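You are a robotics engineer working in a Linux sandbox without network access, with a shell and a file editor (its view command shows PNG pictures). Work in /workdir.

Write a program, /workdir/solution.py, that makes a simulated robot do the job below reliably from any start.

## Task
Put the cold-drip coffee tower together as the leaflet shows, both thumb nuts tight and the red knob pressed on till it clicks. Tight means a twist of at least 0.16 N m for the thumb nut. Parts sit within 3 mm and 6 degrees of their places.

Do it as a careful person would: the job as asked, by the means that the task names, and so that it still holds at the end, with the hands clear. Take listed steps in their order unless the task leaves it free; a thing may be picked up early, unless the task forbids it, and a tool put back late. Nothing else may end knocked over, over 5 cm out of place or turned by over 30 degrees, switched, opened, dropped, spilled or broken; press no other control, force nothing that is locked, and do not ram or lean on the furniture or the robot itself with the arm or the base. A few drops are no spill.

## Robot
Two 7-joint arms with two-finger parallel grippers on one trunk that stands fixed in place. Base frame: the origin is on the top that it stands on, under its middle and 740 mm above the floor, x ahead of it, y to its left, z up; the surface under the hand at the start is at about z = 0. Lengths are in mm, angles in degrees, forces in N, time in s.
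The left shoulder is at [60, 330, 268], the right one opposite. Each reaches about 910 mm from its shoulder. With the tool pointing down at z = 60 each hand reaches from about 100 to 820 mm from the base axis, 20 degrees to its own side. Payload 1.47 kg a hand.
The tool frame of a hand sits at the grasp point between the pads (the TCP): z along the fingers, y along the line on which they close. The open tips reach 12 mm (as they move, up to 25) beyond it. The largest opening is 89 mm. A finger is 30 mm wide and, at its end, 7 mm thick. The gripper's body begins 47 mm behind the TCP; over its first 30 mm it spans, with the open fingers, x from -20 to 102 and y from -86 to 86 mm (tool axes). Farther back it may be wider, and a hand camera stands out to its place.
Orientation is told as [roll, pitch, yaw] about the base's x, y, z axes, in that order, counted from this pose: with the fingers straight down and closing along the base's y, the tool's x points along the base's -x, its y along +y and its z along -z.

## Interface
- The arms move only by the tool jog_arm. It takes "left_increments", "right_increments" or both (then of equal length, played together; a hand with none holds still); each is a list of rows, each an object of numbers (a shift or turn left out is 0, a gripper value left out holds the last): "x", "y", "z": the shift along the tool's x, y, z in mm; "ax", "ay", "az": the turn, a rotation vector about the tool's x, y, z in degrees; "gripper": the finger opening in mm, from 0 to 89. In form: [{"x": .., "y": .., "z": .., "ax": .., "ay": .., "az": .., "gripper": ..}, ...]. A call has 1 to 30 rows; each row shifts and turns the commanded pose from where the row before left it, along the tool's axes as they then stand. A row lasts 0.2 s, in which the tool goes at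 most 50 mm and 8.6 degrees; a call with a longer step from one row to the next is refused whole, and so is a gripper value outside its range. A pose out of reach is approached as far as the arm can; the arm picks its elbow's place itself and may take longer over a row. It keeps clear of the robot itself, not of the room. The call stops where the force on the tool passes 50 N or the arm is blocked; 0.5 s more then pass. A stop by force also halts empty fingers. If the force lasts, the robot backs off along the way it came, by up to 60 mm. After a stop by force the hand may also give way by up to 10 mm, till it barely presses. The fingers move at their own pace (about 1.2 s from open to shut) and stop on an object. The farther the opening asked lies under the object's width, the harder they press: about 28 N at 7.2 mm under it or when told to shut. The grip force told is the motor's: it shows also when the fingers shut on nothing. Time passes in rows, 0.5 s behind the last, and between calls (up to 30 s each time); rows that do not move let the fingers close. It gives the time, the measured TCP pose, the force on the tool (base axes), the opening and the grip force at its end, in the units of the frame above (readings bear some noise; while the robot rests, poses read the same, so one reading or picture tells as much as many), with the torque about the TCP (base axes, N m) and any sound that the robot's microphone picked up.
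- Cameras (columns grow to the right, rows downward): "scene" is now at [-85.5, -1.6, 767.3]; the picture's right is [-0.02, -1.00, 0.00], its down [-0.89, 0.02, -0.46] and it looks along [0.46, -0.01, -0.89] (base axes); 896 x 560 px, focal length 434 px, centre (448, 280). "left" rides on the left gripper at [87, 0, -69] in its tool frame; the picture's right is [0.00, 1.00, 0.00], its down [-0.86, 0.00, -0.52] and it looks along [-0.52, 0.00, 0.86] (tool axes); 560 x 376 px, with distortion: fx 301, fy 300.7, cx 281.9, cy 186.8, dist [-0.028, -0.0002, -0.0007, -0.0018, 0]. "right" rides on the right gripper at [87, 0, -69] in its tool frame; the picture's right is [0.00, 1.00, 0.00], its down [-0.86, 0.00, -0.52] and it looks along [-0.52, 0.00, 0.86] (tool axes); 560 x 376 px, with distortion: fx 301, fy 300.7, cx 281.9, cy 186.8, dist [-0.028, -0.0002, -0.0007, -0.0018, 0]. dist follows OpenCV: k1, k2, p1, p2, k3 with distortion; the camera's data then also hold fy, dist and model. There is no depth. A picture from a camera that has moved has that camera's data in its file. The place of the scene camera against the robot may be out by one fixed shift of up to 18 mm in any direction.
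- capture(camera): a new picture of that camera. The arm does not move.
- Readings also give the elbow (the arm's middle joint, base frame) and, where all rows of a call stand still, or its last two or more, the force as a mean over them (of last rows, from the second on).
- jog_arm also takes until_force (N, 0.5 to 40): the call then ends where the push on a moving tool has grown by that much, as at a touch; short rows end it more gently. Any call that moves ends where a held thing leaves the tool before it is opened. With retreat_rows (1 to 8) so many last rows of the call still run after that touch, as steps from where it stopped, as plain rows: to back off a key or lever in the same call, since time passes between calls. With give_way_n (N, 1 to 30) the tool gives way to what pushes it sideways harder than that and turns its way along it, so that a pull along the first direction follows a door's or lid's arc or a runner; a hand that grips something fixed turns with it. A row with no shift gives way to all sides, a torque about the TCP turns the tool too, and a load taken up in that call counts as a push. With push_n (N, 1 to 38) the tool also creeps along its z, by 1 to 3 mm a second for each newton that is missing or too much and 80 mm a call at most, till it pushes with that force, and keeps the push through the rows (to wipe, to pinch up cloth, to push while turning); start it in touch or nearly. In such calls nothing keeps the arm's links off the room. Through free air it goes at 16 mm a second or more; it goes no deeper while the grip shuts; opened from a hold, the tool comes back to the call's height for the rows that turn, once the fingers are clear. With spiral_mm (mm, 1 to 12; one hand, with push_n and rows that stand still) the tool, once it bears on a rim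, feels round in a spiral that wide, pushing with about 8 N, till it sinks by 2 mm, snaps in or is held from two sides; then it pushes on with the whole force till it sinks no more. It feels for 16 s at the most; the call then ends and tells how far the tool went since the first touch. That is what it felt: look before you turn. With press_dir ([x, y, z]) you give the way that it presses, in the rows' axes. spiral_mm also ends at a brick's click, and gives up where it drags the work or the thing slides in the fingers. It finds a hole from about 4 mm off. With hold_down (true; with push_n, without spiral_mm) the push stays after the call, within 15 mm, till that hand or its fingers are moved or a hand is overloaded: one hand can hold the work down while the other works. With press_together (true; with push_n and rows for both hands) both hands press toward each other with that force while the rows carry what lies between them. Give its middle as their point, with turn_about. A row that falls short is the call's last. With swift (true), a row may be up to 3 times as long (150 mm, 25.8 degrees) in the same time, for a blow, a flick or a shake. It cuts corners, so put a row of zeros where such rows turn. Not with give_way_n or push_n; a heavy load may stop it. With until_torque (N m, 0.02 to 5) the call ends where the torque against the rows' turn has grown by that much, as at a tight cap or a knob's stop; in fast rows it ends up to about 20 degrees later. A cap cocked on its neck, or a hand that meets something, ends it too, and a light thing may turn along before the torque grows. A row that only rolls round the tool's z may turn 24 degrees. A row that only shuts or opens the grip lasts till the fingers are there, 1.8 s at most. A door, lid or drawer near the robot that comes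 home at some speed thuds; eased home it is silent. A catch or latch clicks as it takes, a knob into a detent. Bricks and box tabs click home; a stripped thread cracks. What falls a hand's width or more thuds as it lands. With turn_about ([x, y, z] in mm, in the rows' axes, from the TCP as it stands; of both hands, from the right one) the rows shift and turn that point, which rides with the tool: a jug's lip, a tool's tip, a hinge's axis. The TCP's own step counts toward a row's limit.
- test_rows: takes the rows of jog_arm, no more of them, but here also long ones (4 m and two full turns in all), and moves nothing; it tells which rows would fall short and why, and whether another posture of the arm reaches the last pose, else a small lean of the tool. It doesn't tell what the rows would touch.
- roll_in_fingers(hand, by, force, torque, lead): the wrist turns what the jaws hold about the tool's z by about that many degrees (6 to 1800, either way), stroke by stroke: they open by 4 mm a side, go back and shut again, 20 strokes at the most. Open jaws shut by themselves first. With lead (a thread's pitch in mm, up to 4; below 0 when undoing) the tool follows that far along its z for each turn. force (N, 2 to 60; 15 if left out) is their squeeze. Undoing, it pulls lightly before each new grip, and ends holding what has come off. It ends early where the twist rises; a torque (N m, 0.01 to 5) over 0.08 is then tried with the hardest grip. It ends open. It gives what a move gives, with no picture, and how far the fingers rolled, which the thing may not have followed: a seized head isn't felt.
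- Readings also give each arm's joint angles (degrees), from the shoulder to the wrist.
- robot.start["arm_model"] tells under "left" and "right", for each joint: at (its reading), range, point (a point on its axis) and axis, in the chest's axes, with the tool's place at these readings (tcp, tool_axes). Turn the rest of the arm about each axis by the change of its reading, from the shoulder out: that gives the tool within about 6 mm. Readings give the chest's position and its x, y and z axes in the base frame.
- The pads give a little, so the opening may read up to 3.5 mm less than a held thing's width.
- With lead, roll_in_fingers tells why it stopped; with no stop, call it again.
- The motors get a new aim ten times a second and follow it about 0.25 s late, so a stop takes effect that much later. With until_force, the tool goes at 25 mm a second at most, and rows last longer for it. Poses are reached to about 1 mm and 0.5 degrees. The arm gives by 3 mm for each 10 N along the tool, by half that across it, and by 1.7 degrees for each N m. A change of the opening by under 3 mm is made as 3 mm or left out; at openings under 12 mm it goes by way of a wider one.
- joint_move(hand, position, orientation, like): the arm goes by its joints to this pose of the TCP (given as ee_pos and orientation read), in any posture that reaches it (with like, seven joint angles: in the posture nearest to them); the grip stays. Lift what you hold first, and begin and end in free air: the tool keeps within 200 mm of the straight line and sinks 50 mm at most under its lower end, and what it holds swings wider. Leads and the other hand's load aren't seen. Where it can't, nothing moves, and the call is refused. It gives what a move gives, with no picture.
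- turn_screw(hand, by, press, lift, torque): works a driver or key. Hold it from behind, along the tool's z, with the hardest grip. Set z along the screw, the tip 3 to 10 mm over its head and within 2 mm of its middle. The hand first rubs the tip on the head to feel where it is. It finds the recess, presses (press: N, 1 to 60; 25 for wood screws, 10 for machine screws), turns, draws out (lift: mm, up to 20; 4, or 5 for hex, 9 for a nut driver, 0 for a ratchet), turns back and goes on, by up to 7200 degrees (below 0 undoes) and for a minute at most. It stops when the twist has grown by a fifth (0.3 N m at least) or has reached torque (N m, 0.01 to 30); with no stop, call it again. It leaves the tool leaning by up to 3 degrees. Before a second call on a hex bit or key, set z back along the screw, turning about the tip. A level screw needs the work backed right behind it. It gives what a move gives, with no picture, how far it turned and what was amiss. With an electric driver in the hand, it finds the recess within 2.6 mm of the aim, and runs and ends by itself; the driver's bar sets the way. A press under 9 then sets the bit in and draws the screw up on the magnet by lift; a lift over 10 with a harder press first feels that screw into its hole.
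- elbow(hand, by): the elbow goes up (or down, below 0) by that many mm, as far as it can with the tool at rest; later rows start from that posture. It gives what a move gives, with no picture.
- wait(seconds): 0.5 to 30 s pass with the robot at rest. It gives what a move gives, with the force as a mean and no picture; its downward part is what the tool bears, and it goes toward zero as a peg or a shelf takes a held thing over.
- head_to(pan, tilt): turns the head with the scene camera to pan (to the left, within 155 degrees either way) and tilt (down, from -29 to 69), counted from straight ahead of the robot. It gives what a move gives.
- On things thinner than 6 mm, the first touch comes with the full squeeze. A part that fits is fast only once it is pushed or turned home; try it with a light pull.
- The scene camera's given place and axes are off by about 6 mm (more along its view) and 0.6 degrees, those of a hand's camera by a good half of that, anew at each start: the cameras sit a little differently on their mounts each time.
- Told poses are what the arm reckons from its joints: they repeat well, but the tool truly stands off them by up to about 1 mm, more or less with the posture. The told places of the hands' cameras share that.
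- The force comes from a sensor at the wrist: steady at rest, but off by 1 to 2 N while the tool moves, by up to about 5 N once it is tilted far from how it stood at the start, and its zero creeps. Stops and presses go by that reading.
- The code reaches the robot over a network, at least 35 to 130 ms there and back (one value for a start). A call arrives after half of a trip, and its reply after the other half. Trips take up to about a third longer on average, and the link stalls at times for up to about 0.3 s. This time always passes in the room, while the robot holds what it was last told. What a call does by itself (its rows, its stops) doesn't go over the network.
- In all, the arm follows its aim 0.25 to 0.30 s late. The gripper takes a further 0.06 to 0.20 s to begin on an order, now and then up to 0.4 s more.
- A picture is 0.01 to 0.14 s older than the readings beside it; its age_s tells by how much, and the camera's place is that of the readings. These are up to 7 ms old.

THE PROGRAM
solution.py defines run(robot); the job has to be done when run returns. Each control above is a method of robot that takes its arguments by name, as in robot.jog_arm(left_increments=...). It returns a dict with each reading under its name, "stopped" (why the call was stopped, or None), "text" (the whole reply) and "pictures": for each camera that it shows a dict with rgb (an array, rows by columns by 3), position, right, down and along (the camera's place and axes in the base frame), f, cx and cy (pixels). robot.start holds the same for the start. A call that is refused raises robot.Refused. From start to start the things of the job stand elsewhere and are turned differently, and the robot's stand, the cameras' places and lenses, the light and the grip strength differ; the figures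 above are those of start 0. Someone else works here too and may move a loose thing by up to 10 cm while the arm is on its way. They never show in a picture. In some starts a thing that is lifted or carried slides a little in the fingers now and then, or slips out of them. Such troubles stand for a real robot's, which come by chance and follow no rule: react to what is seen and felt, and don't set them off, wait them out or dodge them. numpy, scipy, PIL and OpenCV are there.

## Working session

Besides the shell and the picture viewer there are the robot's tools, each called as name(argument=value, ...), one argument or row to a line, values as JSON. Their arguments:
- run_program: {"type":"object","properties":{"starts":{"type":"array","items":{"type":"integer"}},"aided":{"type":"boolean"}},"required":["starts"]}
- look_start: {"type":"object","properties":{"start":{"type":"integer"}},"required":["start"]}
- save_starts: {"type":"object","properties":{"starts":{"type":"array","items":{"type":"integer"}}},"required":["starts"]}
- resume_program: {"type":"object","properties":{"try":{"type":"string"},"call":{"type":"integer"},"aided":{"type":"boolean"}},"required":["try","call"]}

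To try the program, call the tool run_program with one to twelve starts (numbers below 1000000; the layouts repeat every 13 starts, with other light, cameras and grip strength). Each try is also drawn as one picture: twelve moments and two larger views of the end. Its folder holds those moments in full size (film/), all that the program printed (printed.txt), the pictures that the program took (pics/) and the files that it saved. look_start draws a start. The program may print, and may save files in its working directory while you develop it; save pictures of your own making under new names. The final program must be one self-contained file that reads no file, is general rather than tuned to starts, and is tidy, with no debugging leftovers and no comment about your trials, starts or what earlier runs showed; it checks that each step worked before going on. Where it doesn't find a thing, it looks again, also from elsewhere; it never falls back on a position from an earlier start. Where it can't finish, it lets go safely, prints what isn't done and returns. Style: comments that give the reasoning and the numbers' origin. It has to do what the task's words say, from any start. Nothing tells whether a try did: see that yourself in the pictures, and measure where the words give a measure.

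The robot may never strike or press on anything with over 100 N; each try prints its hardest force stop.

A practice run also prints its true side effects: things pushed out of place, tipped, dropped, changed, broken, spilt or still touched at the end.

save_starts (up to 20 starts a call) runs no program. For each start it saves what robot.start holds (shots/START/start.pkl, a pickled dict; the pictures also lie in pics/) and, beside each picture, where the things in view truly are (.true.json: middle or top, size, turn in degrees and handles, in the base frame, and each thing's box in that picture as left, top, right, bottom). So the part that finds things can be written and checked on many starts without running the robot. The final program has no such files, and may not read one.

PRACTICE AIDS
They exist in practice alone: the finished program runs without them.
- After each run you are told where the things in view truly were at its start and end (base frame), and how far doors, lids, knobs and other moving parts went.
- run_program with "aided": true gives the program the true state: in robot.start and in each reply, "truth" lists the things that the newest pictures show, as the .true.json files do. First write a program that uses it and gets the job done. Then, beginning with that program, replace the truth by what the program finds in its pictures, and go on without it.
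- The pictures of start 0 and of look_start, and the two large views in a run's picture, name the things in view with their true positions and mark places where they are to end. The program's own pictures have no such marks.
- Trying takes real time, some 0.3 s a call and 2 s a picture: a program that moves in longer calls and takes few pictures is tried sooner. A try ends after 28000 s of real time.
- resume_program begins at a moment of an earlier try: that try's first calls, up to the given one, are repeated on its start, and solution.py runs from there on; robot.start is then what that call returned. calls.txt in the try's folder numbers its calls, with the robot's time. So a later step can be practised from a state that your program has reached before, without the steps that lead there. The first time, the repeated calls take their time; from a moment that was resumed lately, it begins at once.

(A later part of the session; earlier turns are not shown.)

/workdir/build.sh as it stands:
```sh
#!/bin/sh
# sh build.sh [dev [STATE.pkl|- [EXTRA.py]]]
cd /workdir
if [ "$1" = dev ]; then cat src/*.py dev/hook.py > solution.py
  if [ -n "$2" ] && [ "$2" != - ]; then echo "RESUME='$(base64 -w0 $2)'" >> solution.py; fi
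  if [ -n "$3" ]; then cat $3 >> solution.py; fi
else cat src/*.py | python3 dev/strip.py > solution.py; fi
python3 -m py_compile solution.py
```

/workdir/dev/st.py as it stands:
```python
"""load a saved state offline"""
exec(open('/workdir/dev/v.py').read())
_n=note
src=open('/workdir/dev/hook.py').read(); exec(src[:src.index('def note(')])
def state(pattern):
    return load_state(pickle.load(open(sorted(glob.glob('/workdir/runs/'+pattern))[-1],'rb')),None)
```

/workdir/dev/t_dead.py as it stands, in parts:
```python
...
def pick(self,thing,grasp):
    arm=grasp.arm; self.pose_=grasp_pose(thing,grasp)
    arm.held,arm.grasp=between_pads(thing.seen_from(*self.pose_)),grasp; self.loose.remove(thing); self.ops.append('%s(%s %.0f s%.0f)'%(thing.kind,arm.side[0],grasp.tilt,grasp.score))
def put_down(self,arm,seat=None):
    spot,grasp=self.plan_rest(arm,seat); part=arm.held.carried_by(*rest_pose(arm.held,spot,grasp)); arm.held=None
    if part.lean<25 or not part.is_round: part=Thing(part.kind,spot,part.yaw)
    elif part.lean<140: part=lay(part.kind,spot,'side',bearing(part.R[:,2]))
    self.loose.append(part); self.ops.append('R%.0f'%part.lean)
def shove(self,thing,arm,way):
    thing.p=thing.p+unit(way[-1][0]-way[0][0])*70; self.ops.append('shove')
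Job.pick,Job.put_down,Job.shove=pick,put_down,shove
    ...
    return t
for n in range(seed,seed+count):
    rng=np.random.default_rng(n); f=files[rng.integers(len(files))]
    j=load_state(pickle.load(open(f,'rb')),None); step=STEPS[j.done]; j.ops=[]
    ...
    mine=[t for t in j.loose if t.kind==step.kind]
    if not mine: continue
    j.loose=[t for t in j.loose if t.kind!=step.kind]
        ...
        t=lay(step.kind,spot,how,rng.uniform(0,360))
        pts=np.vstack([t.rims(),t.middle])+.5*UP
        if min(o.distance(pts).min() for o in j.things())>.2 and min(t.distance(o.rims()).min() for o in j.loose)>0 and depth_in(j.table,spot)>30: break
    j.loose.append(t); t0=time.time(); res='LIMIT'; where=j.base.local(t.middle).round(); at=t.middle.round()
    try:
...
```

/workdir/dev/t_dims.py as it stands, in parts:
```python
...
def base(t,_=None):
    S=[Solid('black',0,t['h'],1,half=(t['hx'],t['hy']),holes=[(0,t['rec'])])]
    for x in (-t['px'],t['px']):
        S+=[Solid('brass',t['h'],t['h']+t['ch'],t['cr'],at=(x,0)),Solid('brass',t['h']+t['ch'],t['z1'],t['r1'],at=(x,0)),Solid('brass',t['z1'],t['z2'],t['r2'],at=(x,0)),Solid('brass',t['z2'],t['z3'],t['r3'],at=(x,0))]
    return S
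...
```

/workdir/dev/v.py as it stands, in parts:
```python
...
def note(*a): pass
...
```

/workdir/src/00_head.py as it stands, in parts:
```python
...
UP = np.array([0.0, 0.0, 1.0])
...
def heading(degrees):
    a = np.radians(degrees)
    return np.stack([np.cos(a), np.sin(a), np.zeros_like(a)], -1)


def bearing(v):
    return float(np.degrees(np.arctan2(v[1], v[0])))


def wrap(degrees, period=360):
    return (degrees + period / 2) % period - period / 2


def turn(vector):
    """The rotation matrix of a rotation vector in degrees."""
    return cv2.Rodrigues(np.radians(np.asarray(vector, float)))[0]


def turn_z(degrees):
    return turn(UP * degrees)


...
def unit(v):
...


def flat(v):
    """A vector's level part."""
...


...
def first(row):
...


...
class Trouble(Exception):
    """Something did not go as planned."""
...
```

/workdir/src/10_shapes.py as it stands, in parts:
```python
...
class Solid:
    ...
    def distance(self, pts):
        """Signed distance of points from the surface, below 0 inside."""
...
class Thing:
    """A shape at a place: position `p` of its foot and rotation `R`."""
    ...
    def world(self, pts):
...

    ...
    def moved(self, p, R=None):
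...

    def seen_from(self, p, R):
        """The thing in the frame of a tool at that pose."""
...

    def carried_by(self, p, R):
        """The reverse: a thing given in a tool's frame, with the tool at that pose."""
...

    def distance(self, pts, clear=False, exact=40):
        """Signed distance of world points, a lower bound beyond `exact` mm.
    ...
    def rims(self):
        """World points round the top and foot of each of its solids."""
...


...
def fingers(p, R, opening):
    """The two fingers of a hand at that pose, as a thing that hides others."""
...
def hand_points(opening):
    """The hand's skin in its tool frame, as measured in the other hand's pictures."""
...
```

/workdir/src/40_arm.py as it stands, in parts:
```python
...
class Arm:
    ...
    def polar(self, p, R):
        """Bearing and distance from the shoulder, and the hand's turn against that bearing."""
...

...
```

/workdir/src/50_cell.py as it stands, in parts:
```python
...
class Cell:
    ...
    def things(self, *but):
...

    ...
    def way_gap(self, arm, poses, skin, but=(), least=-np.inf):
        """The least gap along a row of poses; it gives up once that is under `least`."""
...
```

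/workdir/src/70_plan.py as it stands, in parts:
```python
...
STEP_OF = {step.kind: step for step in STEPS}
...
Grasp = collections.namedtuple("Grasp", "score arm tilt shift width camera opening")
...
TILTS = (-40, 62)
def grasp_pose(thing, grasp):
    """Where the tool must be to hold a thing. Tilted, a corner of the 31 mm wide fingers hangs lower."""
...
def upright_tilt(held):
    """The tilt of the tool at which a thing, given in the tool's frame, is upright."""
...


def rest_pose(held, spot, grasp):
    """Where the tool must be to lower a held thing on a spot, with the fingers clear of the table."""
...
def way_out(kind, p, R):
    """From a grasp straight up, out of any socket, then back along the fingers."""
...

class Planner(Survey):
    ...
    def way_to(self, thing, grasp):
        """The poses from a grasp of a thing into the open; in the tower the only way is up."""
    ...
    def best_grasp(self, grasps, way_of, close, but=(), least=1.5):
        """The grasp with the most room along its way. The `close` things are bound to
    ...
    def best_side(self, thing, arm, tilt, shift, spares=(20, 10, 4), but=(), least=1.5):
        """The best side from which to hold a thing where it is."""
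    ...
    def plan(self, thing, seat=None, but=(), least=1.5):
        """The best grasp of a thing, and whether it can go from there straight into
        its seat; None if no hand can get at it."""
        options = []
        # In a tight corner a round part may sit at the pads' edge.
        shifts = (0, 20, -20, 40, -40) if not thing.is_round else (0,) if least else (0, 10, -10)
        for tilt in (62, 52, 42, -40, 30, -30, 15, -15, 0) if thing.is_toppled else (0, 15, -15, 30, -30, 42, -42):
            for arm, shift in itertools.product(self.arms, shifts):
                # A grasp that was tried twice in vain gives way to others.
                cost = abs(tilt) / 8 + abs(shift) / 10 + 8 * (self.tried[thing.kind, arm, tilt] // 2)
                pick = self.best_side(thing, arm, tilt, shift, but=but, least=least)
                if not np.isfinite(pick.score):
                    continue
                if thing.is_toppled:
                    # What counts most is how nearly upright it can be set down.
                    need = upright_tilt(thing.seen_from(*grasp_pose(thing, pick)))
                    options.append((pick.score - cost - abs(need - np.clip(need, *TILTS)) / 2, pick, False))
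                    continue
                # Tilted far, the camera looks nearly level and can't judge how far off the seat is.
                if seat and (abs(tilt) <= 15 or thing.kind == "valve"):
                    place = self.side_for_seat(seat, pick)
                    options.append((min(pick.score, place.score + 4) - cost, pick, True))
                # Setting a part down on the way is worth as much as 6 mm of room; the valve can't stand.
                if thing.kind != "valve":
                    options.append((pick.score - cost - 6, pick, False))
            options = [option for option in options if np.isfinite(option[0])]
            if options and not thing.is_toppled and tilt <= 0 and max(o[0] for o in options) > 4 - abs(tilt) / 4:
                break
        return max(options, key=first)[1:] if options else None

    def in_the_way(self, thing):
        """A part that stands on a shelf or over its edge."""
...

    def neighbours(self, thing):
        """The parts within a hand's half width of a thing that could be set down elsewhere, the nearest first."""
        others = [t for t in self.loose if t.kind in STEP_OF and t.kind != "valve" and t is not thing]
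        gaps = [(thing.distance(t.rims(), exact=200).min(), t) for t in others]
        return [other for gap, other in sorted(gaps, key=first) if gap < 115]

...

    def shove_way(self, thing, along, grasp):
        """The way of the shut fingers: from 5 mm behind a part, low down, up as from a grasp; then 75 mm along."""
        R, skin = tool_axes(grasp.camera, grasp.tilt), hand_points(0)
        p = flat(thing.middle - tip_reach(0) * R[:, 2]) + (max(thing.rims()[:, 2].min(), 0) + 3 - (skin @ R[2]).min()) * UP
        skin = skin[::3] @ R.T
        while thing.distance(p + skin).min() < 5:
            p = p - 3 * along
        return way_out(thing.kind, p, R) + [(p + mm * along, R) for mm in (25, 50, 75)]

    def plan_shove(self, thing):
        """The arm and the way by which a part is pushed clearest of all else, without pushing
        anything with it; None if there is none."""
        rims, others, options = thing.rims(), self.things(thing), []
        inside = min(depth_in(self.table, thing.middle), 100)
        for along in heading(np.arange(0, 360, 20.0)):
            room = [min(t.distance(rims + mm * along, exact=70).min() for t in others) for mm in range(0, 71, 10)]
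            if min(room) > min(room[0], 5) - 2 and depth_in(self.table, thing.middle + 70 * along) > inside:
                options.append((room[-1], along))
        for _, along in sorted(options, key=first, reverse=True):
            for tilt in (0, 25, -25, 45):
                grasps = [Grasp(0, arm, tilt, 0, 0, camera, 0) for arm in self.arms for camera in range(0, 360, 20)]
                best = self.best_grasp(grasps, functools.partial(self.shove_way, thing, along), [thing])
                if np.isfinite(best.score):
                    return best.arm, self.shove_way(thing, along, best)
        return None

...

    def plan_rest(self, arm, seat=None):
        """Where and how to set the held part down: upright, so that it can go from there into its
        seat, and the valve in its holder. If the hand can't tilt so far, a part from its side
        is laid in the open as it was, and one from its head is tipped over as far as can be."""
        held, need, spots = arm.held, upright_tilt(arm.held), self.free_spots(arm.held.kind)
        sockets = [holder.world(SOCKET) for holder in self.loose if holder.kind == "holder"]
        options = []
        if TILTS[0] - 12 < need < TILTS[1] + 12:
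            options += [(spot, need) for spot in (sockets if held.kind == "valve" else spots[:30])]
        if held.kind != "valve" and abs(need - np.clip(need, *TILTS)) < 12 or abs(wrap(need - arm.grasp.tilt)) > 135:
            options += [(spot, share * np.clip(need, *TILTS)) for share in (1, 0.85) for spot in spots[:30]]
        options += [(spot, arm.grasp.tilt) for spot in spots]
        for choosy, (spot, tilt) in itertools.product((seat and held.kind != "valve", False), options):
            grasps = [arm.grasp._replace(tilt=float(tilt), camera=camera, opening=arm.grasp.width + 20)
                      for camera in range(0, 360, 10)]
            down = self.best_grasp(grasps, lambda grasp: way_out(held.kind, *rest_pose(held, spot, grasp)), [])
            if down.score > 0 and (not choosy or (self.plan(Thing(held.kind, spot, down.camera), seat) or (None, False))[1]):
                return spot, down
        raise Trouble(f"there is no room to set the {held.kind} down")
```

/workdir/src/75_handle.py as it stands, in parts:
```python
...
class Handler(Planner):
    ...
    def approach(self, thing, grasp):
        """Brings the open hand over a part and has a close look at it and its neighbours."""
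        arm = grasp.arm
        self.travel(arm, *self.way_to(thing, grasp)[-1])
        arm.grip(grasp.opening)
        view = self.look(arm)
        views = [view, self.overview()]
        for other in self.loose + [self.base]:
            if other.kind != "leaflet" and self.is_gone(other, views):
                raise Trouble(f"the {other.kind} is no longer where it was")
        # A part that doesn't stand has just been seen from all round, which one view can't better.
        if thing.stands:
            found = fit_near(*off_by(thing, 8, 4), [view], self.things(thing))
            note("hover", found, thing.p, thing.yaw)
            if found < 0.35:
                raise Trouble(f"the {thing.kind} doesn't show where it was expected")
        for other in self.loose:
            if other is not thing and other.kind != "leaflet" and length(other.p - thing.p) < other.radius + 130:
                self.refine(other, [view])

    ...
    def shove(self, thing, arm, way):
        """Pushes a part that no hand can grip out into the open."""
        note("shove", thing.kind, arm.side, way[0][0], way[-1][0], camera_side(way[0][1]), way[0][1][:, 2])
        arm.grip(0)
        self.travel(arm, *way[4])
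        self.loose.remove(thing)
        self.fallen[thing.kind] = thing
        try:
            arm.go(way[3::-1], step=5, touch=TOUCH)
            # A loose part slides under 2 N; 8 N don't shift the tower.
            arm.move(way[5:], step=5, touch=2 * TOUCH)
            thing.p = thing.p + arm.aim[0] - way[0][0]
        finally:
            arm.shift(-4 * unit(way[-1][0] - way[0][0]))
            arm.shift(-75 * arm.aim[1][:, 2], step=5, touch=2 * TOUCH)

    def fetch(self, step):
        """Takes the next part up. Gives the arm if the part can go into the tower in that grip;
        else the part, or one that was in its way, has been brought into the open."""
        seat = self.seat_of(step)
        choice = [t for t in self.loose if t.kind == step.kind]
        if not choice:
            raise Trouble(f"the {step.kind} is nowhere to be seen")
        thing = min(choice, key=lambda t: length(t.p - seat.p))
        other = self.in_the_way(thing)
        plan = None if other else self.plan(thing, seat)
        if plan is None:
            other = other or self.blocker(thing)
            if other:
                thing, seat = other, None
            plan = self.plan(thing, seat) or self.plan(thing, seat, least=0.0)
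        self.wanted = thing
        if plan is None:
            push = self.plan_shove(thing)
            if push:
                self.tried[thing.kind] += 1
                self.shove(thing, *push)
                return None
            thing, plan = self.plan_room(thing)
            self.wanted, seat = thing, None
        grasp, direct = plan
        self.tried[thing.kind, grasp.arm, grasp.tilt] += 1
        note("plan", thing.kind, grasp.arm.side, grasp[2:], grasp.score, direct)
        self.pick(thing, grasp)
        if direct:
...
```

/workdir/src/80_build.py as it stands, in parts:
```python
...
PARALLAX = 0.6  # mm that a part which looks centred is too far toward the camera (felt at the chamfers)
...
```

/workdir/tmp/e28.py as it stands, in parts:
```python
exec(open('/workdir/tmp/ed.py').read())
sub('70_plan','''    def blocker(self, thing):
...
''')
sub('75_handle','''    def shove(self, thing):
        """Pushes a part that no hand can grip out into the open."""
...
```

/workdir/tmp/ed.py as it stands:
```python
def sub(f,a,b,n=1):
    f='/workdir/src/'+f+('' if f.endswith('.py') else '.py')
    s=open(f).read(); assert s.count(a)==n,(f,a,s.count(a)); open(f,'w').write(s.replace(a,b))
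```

```bash
cd /workdir; python3 - <<'E'
s=open('dev/t_dead.py').read()
s=s.replace("for n in range(seed,seed+count):\n    rng","def case(n):\n    rng").replace("if not mine: continue","if not mine: return None")
s=s.replace("    j.loose.append(t); t0=time.time()","    j.loose.append(t); return j,t,step,how,f\nfor n in range(seed,seed+count):\n    c=case(n)\n    if not c: continue\n    j,t,step,how,f=c; t0=time.time()")
open('dev/t_dead.py','w').write(s)
E
cat dev/viz.py | head -40
cat > tmp/t14.py <<'E'
import sys; sys.argv=['',0,0]
exec(open('/workdir/dev/t_dead.py').read())
j,t,step,how,f=case(1017)
print('base',j.base.p,j.base.yaw,[(x.kind,x.p.round()) for x in j.loose if x.kind=='leaflet'])
for k in range(4):
    j.fetch(step); t=j.loose[-1]; print(j.ops[-2:],t.middle,bearing(t.R[:,2]))
    for tilt in (62,52,42,-40,-30):
        for arm in j.arms:
            out=[]
            for cam in bearing(t.R[:,2])+np.array([0,180]):
                g=Grasp(0,arm,tilt,0,24,cam,44); need=upright_tilt(t.seen_from(*grasp_pose(t,g)))
                if abs(need)<75:
                    w=j.way_to(t,g); out.append('%s t%d need %.0f twist %.0f gap %.0f'%(arm.side[0],tilt,need,arm.polar(*w[0])[2],j.way_gap(arm,w,hand_points(44),[t])))
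            print('   ',out,end='')
        print()
E
timeout 500 python3 tmp/t14.py
```

```text
import pickle,cv2,numpy as np,sys
sys.path.insert(0,'/workdir/dev')
from base import *
def proj(p,X):
    X=np.asarray(X,float); d=X-p['position']
    z=d@p['along']; x=d@p['right']/z; y=d@p['down']/z
    if 'dist' in p:
        k1,k2,p1,p2,k3=p['dist']; r=x*x+y*y; g=1+k1*r+k2*r*r+k3*r**3
        x,y=x*g+2*p1*x*y+p2*(r+2*x*x), y*g+p1*(r+2*y*y)+2*p2*x*y
    return np.stack([p['cx']+p['f']*x,p['cy']+p.get('fy',p['f'])*y],-1)
def rect(p,o,u,v,ur,vr,s=4,grid=10):
    a=np.arange(ur[0],ur[1],1/s); b=np.arange(vr[0],vr[1],1/s)
    X=np.asarray(o)+a[None,:,None]*np.asarray(u)+b[:,None,None]*np.asarray(v)
    m=proj(p,X).astype(np.float32)
    im=cv2.remap(np.ascontiguousarray(p['rgb'][:,:,::-1]),m[...,0],m[...,1],cv2.INTER_CUBIC)
    if grid:
        ov=im.copy()
        for g in range(int(np.ceil(ur[0]/grid))*grid,int(ur[1]),grid):
            x=int(round((g-ur[0])*s)); cv2.line(ov,(x,0),(x,9999),(0,0,255) if g==0 else (255,255,0),1)
            if g%(2*grid)==0: cv2.putText(im,str(g),(x+1,11),0,.4,(0,0,255),1); cv2.putText(ov,str(g),(x+1,11),0,.4,(0,0,255),1)
        for g in range(int(np.ceil(vr[0]/grid))*grid,int(vr[1]),grid):
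            y=int(round((g-vr[0])*s)); cv2.line(ov,(0,y),(9999,y),(0,0,255) if g==0 else (255,255,0),1)
            if g%(2*grid)==0: cv2.putText(im,str(g),(1,y-1),0,.4,(0,0,255),1); cv2.putText(ov,str(g),(1,y-1),0,.4,(0,0,255),1)
        im=cv2.addWeighted(im,.7,ov,.3,0)
    return im
def load(run,n): return pickle.load(open(f'/workdir/runs/{run}/cap_{n}.pkl','rb'))
base [337.73 185.19   0.  ] 169.78730988148087 [('leaflet', array([652.,  15.,   0.]))]
['nut(r -40 s8)', 'R90'] [280.    0.   11.2] 99.99999999999999
    ['l t62 need -28 twist -25 gap -inf']    ['r t62 need -28 twist -138 gap -64']
    ['l t52 need -38 twist -25 gap -36']    ['r t52 need -38 twist -138 gap -35']
    ['l t42 need -48 twist -25 gap -33']    ['r t42 need -48 twist -138 gap -33']
    ['l t-40 need 50 twist 155 gap -inf']    ['r t-40 need 50 twist 42 gap -29']
    ['l t-30 need 60 twist 156 gap -inf']    ['r t-30 need 60 twist 42 gap -3']
['nut(r -15 s9)', 'R90'] [280.    0.   11.2] 59.99999999999997
    ['l t62 need -28 twist -67 gap -61']    ['r t62 need -28 twist -177 gap -inf']
    ['l t52 need -38 twist -66 gap -62']    ['r t52 need -38 twist -176 gap -inf']
    ['l t42 need -48 twist -66 gap -39']    ['r t42 need -48 twist -176 gap -inf']
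    ['l t-40 need 50 twist 114 gap -32']    ['r t-40 need 50 twist 4 gap -32']
    ['l t-30 need 60 twist 115 gap -4']    ['r t-30 need 60 twist 4 gap -4']
['nut(r -15 s10)', 'R90'] [280.    0.   11.2] 59.99999999999997
    ['l t62 need -28 twist -67 gap -61']    ['r t62 need -28 twist -177 gap -inf']
    ['l t52 need -38 twist -66 gap -62']    ['r t52 need -38 twist -176 gap -inf']
    ['l t42 need -48 twist -66 gap -39']    ['r t42 need -48 twist -176 gap -inf']
    ['l t-40 need 50 twist 114 gap -32']    ['r t-40 need 50 twist 4 gap -32']
    ['l t-30 need 60 twist 115 gap -4']    ['r t-30 need 60 twist 4 gap -4']
['nut(l -15 s9)', 'R90'] [280.    0.   11.2] -60.00000000000006
    ['l t62 need -28 twist 176 gap -inf']    ['r t62 need -28 twist 67 gap -4']
    ['l t52 need -38 twist 176 gap -inf']    ['r t52 need -38 twist 66 gap -3']
    ['l t42 need -48 twist 176 gap -inf']    ['r t42 need -48 twist 66 gap 3']
    ['l t-40 need 50 twist -4 gap 3']    ['r t-40 need 50 twist -114 gap 3']
    ['l t-30 need 60 twist -4 gap 7']    ['r t-30 need 60 twist -115 gap 7']
```

```bash
cd /workdir; cat > tmp/e29.py <<'E'
exec(open('/workdir/tmp/ed.py').read())
s=open('/workdir/src/70_plan.py').read()
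a=s.index('        options = []\n        if TILTS[0] - 12 < need')
s=s[:a]+'''        choices = []
        if TILTS[0] - 12 < need < TILTS[1] + 12:
            choices.append([(spot, need) for spot in (sockets if held.kind == "valve" else spots[:30])])
        if held.kind != "valve" and abs(need - np.clip(need, *TILTS)) < 12 or abs(wrap(need - arm.grasp.tilt)) > 135:
            choices += [[(spot, share * np.clip(need, *TILTS)) for spot in spots[:30]] for share in (1, 0.85)]
        choices.append([(spot, arm.grasp.tilt) for spot in spots])
        for options, choosy in itertools.product(choices, (True, False)):
            for spot, tilt in options:
                grasps = [arm.grasp._replace(tilt=float(tilt), camera=camera, opening=arm.grasp.width + 20)
                          for camera in range(0, 360, 10)]
                down = self.best_grasp(grasps, lambda grasp: way_out(held.kind, *rest_pose(held, spot, grasp)), [])
                if down.score > 0 and (not choosy or self.is_handy(held.carried_by(*rest_pose(held, spot, down)), seat)):
                    return spot, down
        raise Trouble(f"there is no room to set the {held.kind} down")
'''
s=s.replace('''    def plan_rest(self, arm, seat=None):
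''','''    def is_handy(self, part, seat):
        """Whether a part that is let go so can go from there into its seat or, if it
        comes to lie on its side, be gripped at the slant that it takes to stand it up."""
        if part.is_toppled:
            lying = part.moved(part.p, turn_z(bearing(part.R[:, 2])) @ turn((0, 90, 0)))
            lying.p += flat(part.middle - lying.middle) - lying.rims()[:, 2].min() * UP
            return any(self.best_side(lying, arm, -30, 0).score > 5 for arm in self.arms)
        if seat is None or part.kind == "valve":
            return True
        plan = self.plan(Thing(part.kind, flat(part.middle), part.yaw), seat)
        return plan is not None and plan[1]

    def plan_rest(self, arm, seat=None):
''')
open('/workdir/src/70_plan.py','w').write(s)
E
python3 tmp/e29.py; for n in 1000 1002 1017 1031 13; do timeout 200 python3 dev/t_dead.py $n 1; done
cat > tmp/t15.py <<'E'
import sys; N=[int(a) for a in sys.argv[1:]]; sys.argv=['',0,0]
exec(open('/workdir/dev/t_dead.py').read())
def draw(j,t,S=1.5,R=170):
    im=np.full((int(2*R*S),int(2*R*S),3),255,np.uint8)
    for x in j.things():
        for p in x.rims():
            d=p-t.middle; cv2.circle(im,(int((R-d[1])*S),int((R-d[0])*S)),1,(0,0,255) if x is t else (int(min(255,p[2]*2)),0,0),-1)
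    return im
if N:
    cv2.imwrite('/workdir/tmp/a.png',np.hstack([draw(*case(n)[:2]) for n in N]))
E
python3 tmp/t15.py 26 39 1029
```

```text
1000 247 knob side [266. -42.  10.] [-83. -65.  10.] ok shove knob(r 15 s9) R90 knob(r -30 s9) R0 knob(r 0 s10) 22s
1002 260 nut side [191. 220.  11.] [-161.  197.   11.] ok shove nut(l 15 s7) R90 nut(l -30 s9) R0 nut(r 0 s10) 12s
1017 271 nut head [ 477. -105.    9.] [-189.  261.    9.] ok nut(r -40 s8) R90 nut(r -30 s5) R0 nut(r 0 s10) 14s
1031 269 filter side [419. -42.  10.] [ -73. -115.   10.] ok filter(l -15 s2) R102 filter(l -30 s10) R0 filter(l 0 s10) 19s
13 269 filter side [450.  84.  10.] [  41. -177.   10.] ok filter(l -15 s9) R102 filter(l -30 s10) R0 filter(l 0 s10) 19s
```

View /workdir/tmp/a.png

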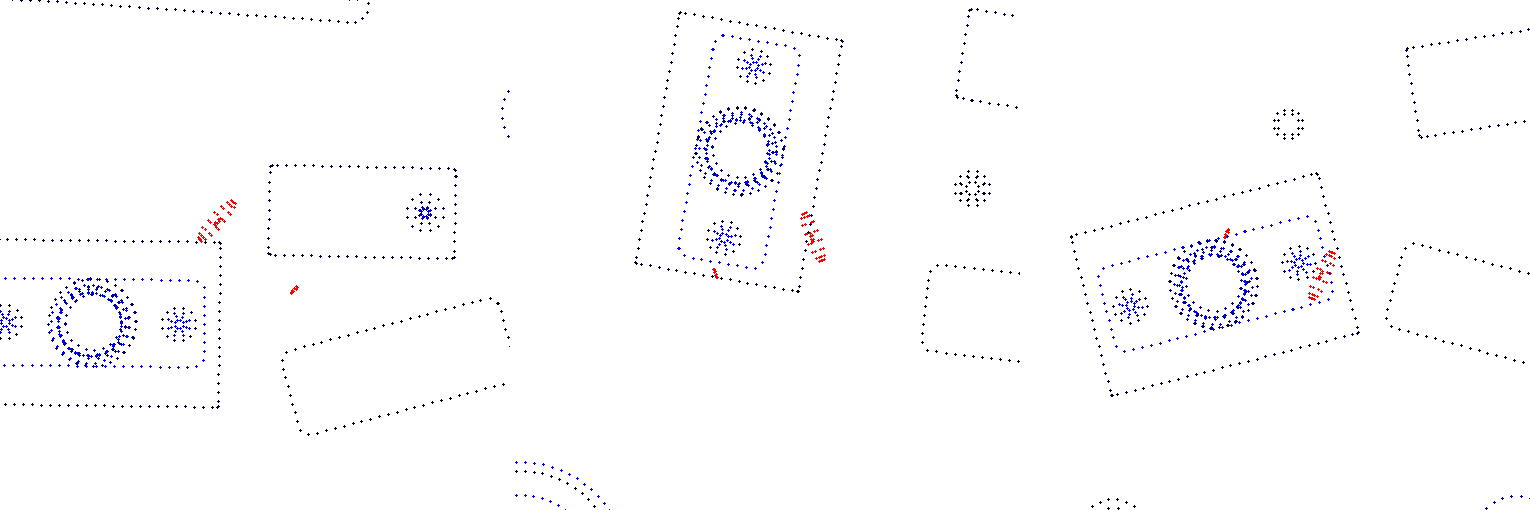

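```bash
cd /workdir; cat > tmp/t16.py <<'E'
import sys; sys.argv=['',0,0]
exec(open('/workdir/dev/t_dead.py').read())
j,t,step,how,f=case(26)
j.loose=[x for x in j.loose if x.kind!='beech']
print(j.base.p,j.base.yaw,t.p,t.R[:,2],[x.kind for x in j.tower])
rims,others=t.rims(),j.things(t)
for a in range(0,360,20):
    along=heading(a); room=[min(o.distance(rims+mm*along,exact=70).min() for o in others) for mm in range(0,71,10)]
    if min(room)>min(room[0],5)-2:
        out=[]
        for tilt in (0,25,-25,45):
            gs=[Grasp(0,arm,tilt,0,0,c,0) for arm in j.arms for c in range(0,360,10)]
            gaps=[j.way_gap(g.arm,j.shove_way(t,along,g),hand_points(0),[t],least=-8) for g in gs]; k=np.argmax(gaps)
            out.append('t%d %s c%d %.1f'%(tilt,gs[k].arm.side[0],gs[k].camera,gaps[k]))
        print(a,np.round(room),out)
for tilt in (62,52,42,-40,30,-30,15,-15,0):
    out=[]
    for arm in j.arms:
        for cam in bearing(t.R[:,2])+np.array([0,180]):
            g=Grasp(0,arm,tilt,0,6,cam,10); w=j.way_to(t,g); out.append('%s need %.0f gap %.0f'%(arm.side[0],upright_tilt(t.seen_from(*w[0])),j.way_gap(arm,w,hand_points(10),[t])))
    print(tilt,out)
E
timeout 550 python3 tmp/t16.py
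```

```text
[317.6   14.63   0.  ] 89.22861650675621 [386.47 -67.65  17.68] [-0.65 -0.73 -0.21] ['base', 'carafe', 'funnel', 'walnut', 'cylinder']
40 [ 1.  8.  6. -0.  6. 13. 15. 20.] ['t0 r c290 -4.7', 't25 l c210 -5.8', 't-25 r c50 -5.4', 't45 l c220 -5.5']
62 ['l need 164 gap -6', 'l need -40 gap -105', 'r need 164 gap -inf', 'r need -40 gap -inf']
52 ['l need 154 gap -6', 'l need -50 gap -68', 'r need 154 gap -inf', 'r need -50 gap -inf']
42 ['l need 144 gap -7', 'l need -60 gap -22', 'r need 144 gap -inf', 'r need -60 gap -inf']
-40 ['l need 62 gap -12', 'l need -142 gap -7', 'r need 62 gap -inf', 'r need -142 gap -7']
30 ['l need 132 gap -7', 'l need -72 gap -10', 'r need 132 gap -inf', 'r need -72 gap -10']
-30 ['l need 72 gap -10', 'l need -132 gap -7', 'r need 72 gap -inf', 'r need -132 gap -7']
15 ['l need 117 gap -7', 'l need -87 gap -12', 'r need 117 gap -inf', 'r need -87 gap -9']
-15 ['l need 87 gap -12', 'l need -117 gap -7', 'r need 87 gap -inf', 'r need -117 gap -7']
0 ['l need 102 gap -25', 'l need -102 gap -25', 'r need 102 gap -inf', 'r need -102 gap -7']
```

```bash
cd /workdir; cat > tmp/e30.py <<'E'
exec(open('/workdir/tmp/ed.py').read())
s=open('/workdir/src/70_plan.py').read()
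a=s.index('    def neighbours(self, thing):'); b=s.index('    def shove_way(')
s=s[:a]+'''    def neighbours(self, thing, within):
        """The parts that near a thing which could be set down elsewhere, the nearest first."""
        others = [t for t in self.loose if t.kind in STEP_OF and t.kind != "valve" and t is not thing]
        gaps = [(thing.distance(t.rims(), exact=within).min(), t) for t in others]
        return [other for gap, other in sorted(gaps, key=first) if gap < within]

    def blocker(self, thing):
        """The nearest part without which a hand could get at a thing; the hand reaches 115 mm to the side."""
        for other in self.neighbours(thing, 115)[:3]:
            if self.plan(thing, but=[other]) and self.plan(other):
                return other
        return None

'''+s[b:]
open('/workdir/src/70_plan.py','w').write(s)
sub('70_plan','''    def plan_shove(self, thing):
        """The arm and the way by which a part is pushed clearest of all else, without pushing
        anything with it; None if there is none."""
''','''    def plan_shove(self, thing, brush):
        """The arm and the way by which a part is pushed clearest of all else, or None.
        Other things may stand `brush` mm into the part's way."""
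''')
sub('70_plan','min(room) > min(room[0], 5) - 2 and','min(room) > min(room[0], 5) - brush and')
s=open('/workdir/src/75_handle.py').read()
a=s.index('        if plan is None:\n            push = self.plan_shove(thing)')
s=s[:a]+'''        if plan is None:
            self.make_room(thing)
            return None
        grasp, direct = plan
        note("plan", thing.kind, grasp.arm.side, grasp[2:], grasp.score, direct)
        self.pick(thing, grasp)
        if direct:
            return grasp.arm
        self.put_down(grasp.arm, seat)
        return None
'''
s=s.replace('''    def fetch(self, step):
''','''    def make_room(self, thing):
        """Frees a part that no hand can grip: by a clear push, else by taking a neighbour
        away, else by a push in which it has to turn aside where it brushes something."""
        push = self.plan_shove(thing, brush=2)
        for other in [] if push else self.neighbours(thing, 65):
            plan = not self.in_the_way(other) and (self.plan(other) or self.plan(other, least=0.0))
            if plan:
                note("plan", other.kind, plan[0].arm.side, plan[0][2:], plan[0].score, "room")
                self.pick(other, plan[0])
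                self.put_down(plan[0].arm)
                return
        push = push or self.plan_shove(thing, brush=15)
        if not push:
            raise Trouble(f"no hand can get at the {thing.kind}")
        self.shove(thing, *push)

    def fetch(self, step):
''')
open('/workdir/src/75_handle.py','w').write(s)
sub('75_handle','''        """Pushes a part that no hand can grip out into the open."""
''','''        """Pushes a part along the table with the shut fingers."""
        self.tried[thing.kind] += 1
''')
sub('75_handle','''        arm = grasp.arm
        self.approach(thing, grasp)
''','''        arm, self.wanted = grasp.arm, thing
        self.tried[thing.kind, arm, grasp.tilt] += 1
        self.approach(thing, grasp)
''')
s=open('/workdir/dev/t_dead.py').read()
s=s.replace("    arm=grasp.arm; self.pose_","    arm=grasp.arm; self.tried[thing.kind,arm,grasp.tilt]+=1; self.pose_")
s=s.replace("    thing.p=thing.p+unit(way[-1][0]-way[0][0])*70; self.ops.append('shove')","""    self.tried[thing.kind]+=1; thing.p=thing.p+unit(way[-1][0]-way[0][0])*70; self.ops.append('shove')
    if self.base.distance(flat(thing.middle)[None]+10*UP)[0]>0: thing.p[2]-=thing.rims()[:,2].min()""")
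s=s.replace("pts=np.vstack([t.rims(),t.middle])+.5*UP","pts=np.vstack([t.rims(),t.world(np.arange(0,t.height,3)[:,None]*UP)])+.5*UP")
s=s.replace("        if min(o.distance(pts)","        if spot[2] and j.base.distance(flat(pts[pts[:,2]<24.5])+10*UP).max()>0: continue\n        if min(o.distance(pts)")
open('/workdir/dev/t_dead.py','w').write(s)
E
python3 tmp/e30.py; sed -n '/def fetch/,$p' src/75_handle.py; timeout 200 python3 dev/t_dead.py 26 1
export OMP_NUM_THREADS=1 OPENBLAS_NUM_THREADS=1; nohup python3 dev/t_dead.py 40 110 > tmp/dead0.txt 2>&1 &  
export OMP_NUM_THREADS=1 OPENBLAS_NUM_THREADS=1; nohup python3 dev/t_dead.py 1040 110 > tmp/dead1.txt 2>&1 &
sleep 5
```

```text
    def fetch(self, step):
        """Takes the next part up. Gives the arm if the part can go into the tower in that grip;
        else the part, or one that was in its way, has been brought into the open."""
        seat = self.seat_of(step)
        choice = [t for t in self.loose if t.kind == step.kind]
        if not choice:
            raise Trouble(f"the {step.kind} is nowhere to be seen")
        thing = min(choice, key=lambda t: length(t.p - seat.p))
        other = self.in_the_way(thing)
        plan = None if other else self.plan(thing, seat)
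        if plan is None:
            other = other or self.blocker(thing)
            if other:
                thing, seat = other, None
            plan = self.plan(thing, seat) or self.plan(thing, seat, least=0.0)
        self.wanted = thing
        if plan is None:
            self.make_room(thing)
            return None
        grasp, direct = plan
        note("plan", thing.kind, grasp.arm.side, grasp[2:], grasp.score, direct)
        self.pick(thing, grasp)
        if direct:
            return grasp.arm
        self.put_down(grasp.arm, seat)
        return None
26 268 filter side [363. -94.  10.] [-108.  -47.   10.] DEAD no hand can get at the filter beech(l 0 s9) R0 66s
```

```bash
cd /workdir; pgrep -af t_dead; cat tmp/dead0.txt tmp/dead1.txt | wc -l; cat tmp/dead0.txt tmp/dead1.txt | grep -v " ok " | cut -c1-230; grep -n "def make_room" -A18 src/75_handle.py | head -5
```

```text
40
167:    def make_room(self, thing):
168-        """Frees a part that no hand can grip: by a clear push, else by taking a neighbour
169-        away, else by a push in which it has to turn aside where it brushes something."""
170-        push = self.plan_shove(thing, brush=2)
171-        for other in [] if push else self.neighbours(thing, 65):
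```

```bash
cd /workdir; sleep 570; cat tmp/dead0.txt tmp/dead1.txt | wc -l; cat tmp/dead0.txt tmp/dead1.txt | grep -v " ok " | cut -c1-230
```

```text
143
59 265 nut side [362. 146.  34.] [-44. -21.  34.] DEAD no hand can get at the nut  78s
93 270 valve side [296.  53.  32.] [-38.  27.  32.] DEAD no hand can get at the valve knob(r 0 s10) R0 119s
1082 260 filter side [422.   9.  33.] [ 73. -11.  33.] DEAD no hand can get at the filter  99s
1098 254 knob side [109. 265.  10.] [215. 215.  10.] DEAD no hand can get at the knob  35s
```

```bash
cd /workdir; for i in $(seq 57); do pgrep -f t_dead >/dev/null || break; sleep 10; done; cat tmp/dead0.txt tmp/dead1.txt | wc -l; cat tmp/dead0.txt tmp/dead1.txt | grep -v " ok " | cut -c1-230; echo; cat tmp/dead0.txt tmp/dead1.txt | grep " ok " | awk 'NF>26' | cut -c1-230
```

```text
207
59 265 nut side [362. 146.  34.] [-44. -21.  34.] DEAD no hand can get at the nut  78s
93 270 valve side [296.  53.  32.] [-38.  27.  32.] DEAD no hand can get at the valve knob(r 0 s10) R0 119s
136 271 nut up [382. 206.  31.] [-40. -28.  31.] DEAD no hand can get at the nut  257s
1082 260 filter side [422.   9.  33.] [ 73. -11.  33.] DEAD no hand can get at the filter  99s
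1098 254 knob side [109. 265.  10.] [215. 215.  10.] DEAD no hand can get at the knob  35s

63 253 nut side [414. -60.  11.] [ -5. -89.  11.] ok shove tank(r 0 s10) R0 nut(l 15 s8) R90 nut(l -30 s9) R0 nut(r 0 s10) 35s
97 246 funnel head [207.  50.   9.] [113.   7.   8.] ok tank(r 0 s10) R0 funnel(r -40 s2) R60 funnel(l 0 s9) R0 funnel(l 0 s10) 57s
```

```bash
cd /workdir; sh build.sh; awk 'length>125' solution.py; sh build.sh dev runs/026_start266/state_02t2_call218.pkl; rm -rf tmp/src_027; cp -r src tmp/src_027
```

```text
(no output)
```

resume_program(
  try="026_start266",
  call=218,
  aided=true,
)

```text
start 266: the program ran to its end; ended at 2030 s after 835 calls; force stops 0; side effects: none; picture: runs/027_start266/film.png
truly, at the start (base frame, mm): tower base middle [324.0, -57.0, 109.0], turned -90.0 degrees; glass carafe middle [148.0, 113.0, 31.0], turned 1.0 degrees; drip funnel middle [179.0, -4.0, 9.0], turned 138.0 degrees; walnut shelf middle [463.0, 201.0, 5.0], turned -104.0 degrees; grounds cylinder middle [427.0, 65.0, 29.0], turned -97.0 degrees; stemmed filter middle [295.0, 274.0, 36.0], turned -32.0 degrees; spreader dish middle [478.0, -41.0, 8.0], turned 97.0 degrees; beech shelf middle [302.0, -237.0, 5.0], turned -88.0 degrees; water tank middle [461.0, -186.0, 39.0], turned 159.0 degrees; drip valve middle [380.0, -271.0, 60.0], turned -89.0 degrees; tank lid middle [190.0, -352.0, 8.0], turned -164.0 degrees; thumb nut middle [347.0, -361.0, 9.0], turned -74.0 degrees; thumb nut middle [180.0, -227.0, 9.0], turned 125.0 degrees; valve knob middle [57.0, -76.0, 8.0], turned -73.0 degrees; draining holder middle [380.0, -231.0, 16.0], turned -89.0 degrees; leaflet middle [645.0, -101.0, 133.0], turned -83.0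 degrees
truly, at the end (base frame, mm): tower base middle [324.0, -57.0, 109.0], turned -90.0 degrees; glass carafe middle [324.0, -56.0, 47.0], turned 1.0 degrees; drip funnel middle [325.0, -56.0, 80.0], turned 133.0 degrees; walnut shelf middle [325.0, -57.0, 123.0], turned -90.0 degrees; grounds cylinder middle [325.0, -58.0, 127.0], turned -119.0 degrees; spreader dish middle [324.0, -58.0, 158.0], turned -43.0 degrees; beech shelf middle [325.0, -57.0, 201.0], turned 90.0 degrees; water tank middle [325.0, -56.0, 225.0], turned -170.0 degrees; drip valve middle [325.0, -56.0, 232.0], turned -49.0 degrees; tank lid middle [325.0, -55.0, 265.0], turned -91.0 degrees; thumb nut middle [324.0, 1.0, 215.0], turned -112.0 degrees; thumb nut middle [324.0, -115.0, 215.0], turned 100.0 degrees; valve knob middle [325.0, -56.0, 284.0], turned 27.0 degrees
At the nut: the nut slipped out of the fingers.
At the nut: the nut slipped out of the fingers.
done 13
```

```bash
cd /workdir; grep -E "plan|shove|rest|TROUBLE|located|put down|END" runs/027_start266/log.txt | cut -c1-150 | head -48
```

```text
438 #3 located walnut [322.81 -57.    87.43] 4 1.0160761 [417.43 -46.94   5.65] 0.18
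507 #9 located walnut [417.43 -46.94   5.65] 5 1.0020218 [416.85 -46.87   5.06] 0.40
507 #9 plan dish right [  0.   0.  46. 180.  66.] 7.94 room
564 #12 rest [310. 120.   0.] [ 0.06  0.   46.   60.   66.  ] 9.51 0.06
581 #13 put down [310.34 120.6   -0.05] 0.26
584 #13 shove walnut right [419.32 -54.64  31.93] [489.8  -80.29  31.93] 120.00 [-0.21  0.37 -0.91]
675 #17 located walnut [487.46 -72.38  20.  ] 4 0.8627197 [477.93 -74.45   5.15] 0.05
675 #17 plan walnut right [ 0.    0.   58.   92.16 68.  ] 5.00 True
763 #23 plan cylinder left [  0.   0.  42. 320.  62.] 9.79 True
832 #29 plan filter left [  0.   0.   6. 350.  26.] 9.07 True
895 #35 plan dish left [  0.   0.  46. 320.  66.] 9.53 True
946 #41 plan beech right [  0.  -40.   58.  271.7  62. ] -4.50 True
1009 #47 plan nut right [-15.   0.  24.  50.  44.] 8.37 True
1168 #55 plan nut right [  0.   0.  24. 350.  44.] 9.30 True
1191 #58 TROUBLE the nut slipped out of the fingers []
1234 #62 located nut [ 344.27 -360.85   20.  ] 4 0.50046587 [ 315.58 -500.27   11.05] 0.31
1265 #66 located nut [ 315.58 -500.27   11.05] 4 1.1520967 [ 315.19 -499.22   11.23] 49.56
1265 #66 plan nut right [  0.     0.    24.   -96.29  44.  ] 8.73 False
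1296 #69 rest [340. 120.   0.] [48.91  0.   24.   20.   44.  ] 9.06 48.91
1318 #70 put down [339.55 120.72   7.46] 0.32
1372 #76 located nut [339.55 120.77  20.  ] 5 1.0375054 [341.5  121.51   7.98] 4.59
1372 #76 plan nut left [  0.   0.  24. 320.  44.] 9.61 True
1404 #79 TROUBLE the nut slipped out of the fingers []
1478 #85 located nut [340.85 122.19  20.  ] 5 1.0581466 [349.72 118.83  11.02] 49.37
1478 #85 plan nut left [  0.     0.    24.   -23.96  44.  ] 9.56 False
1509 #88 rest [340. 120.   0.] [ 49.14   0.    24.   290.    44.  ] 9.22 49.14
1527 #89 put down [340.34 119.59   8.82] 0.31
1583 #95 located nut [340.3  119.56  20.  ] 5 1.0510515 [342.92 118.51   8.64] 4.18
1583 #95 plan nut left [-15.   0.  24. 320.  44.] 9.67 True
1750 #103 plan tank right [ 0.  0. 56. 20. 76.] 9.97 True
1805 #109 plan valve right [ 0.  0.  8. 10. 28.] 9.51 True
1855 #115 plan lid right [-30.   0.  56. 350.  76.] 8.60 False
1881 #118 rest [340. 150.   0.] [-29.96   0.    56.    90.    76.  ] 8.94 -29.96
1901 #119 put down [339.95 150.45   0.9 ] 0.20
1904 #119 plan lid left [  0.   0.  56. 330.  76.] 9.53 True
1958 #125 plan knob right [  0.   0.  20. 310.  40.] 4.58 True
2030 #131 END cpu 342.20
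```

```bash
cd /workdir; sh build.sh dev; grep -c RESUME= solution.py; tail -2 solution.py | cut -c1-80
```

```text
1
    note('END cpu',time.process_time()-t0)
    for f in LOG: f.close()
```

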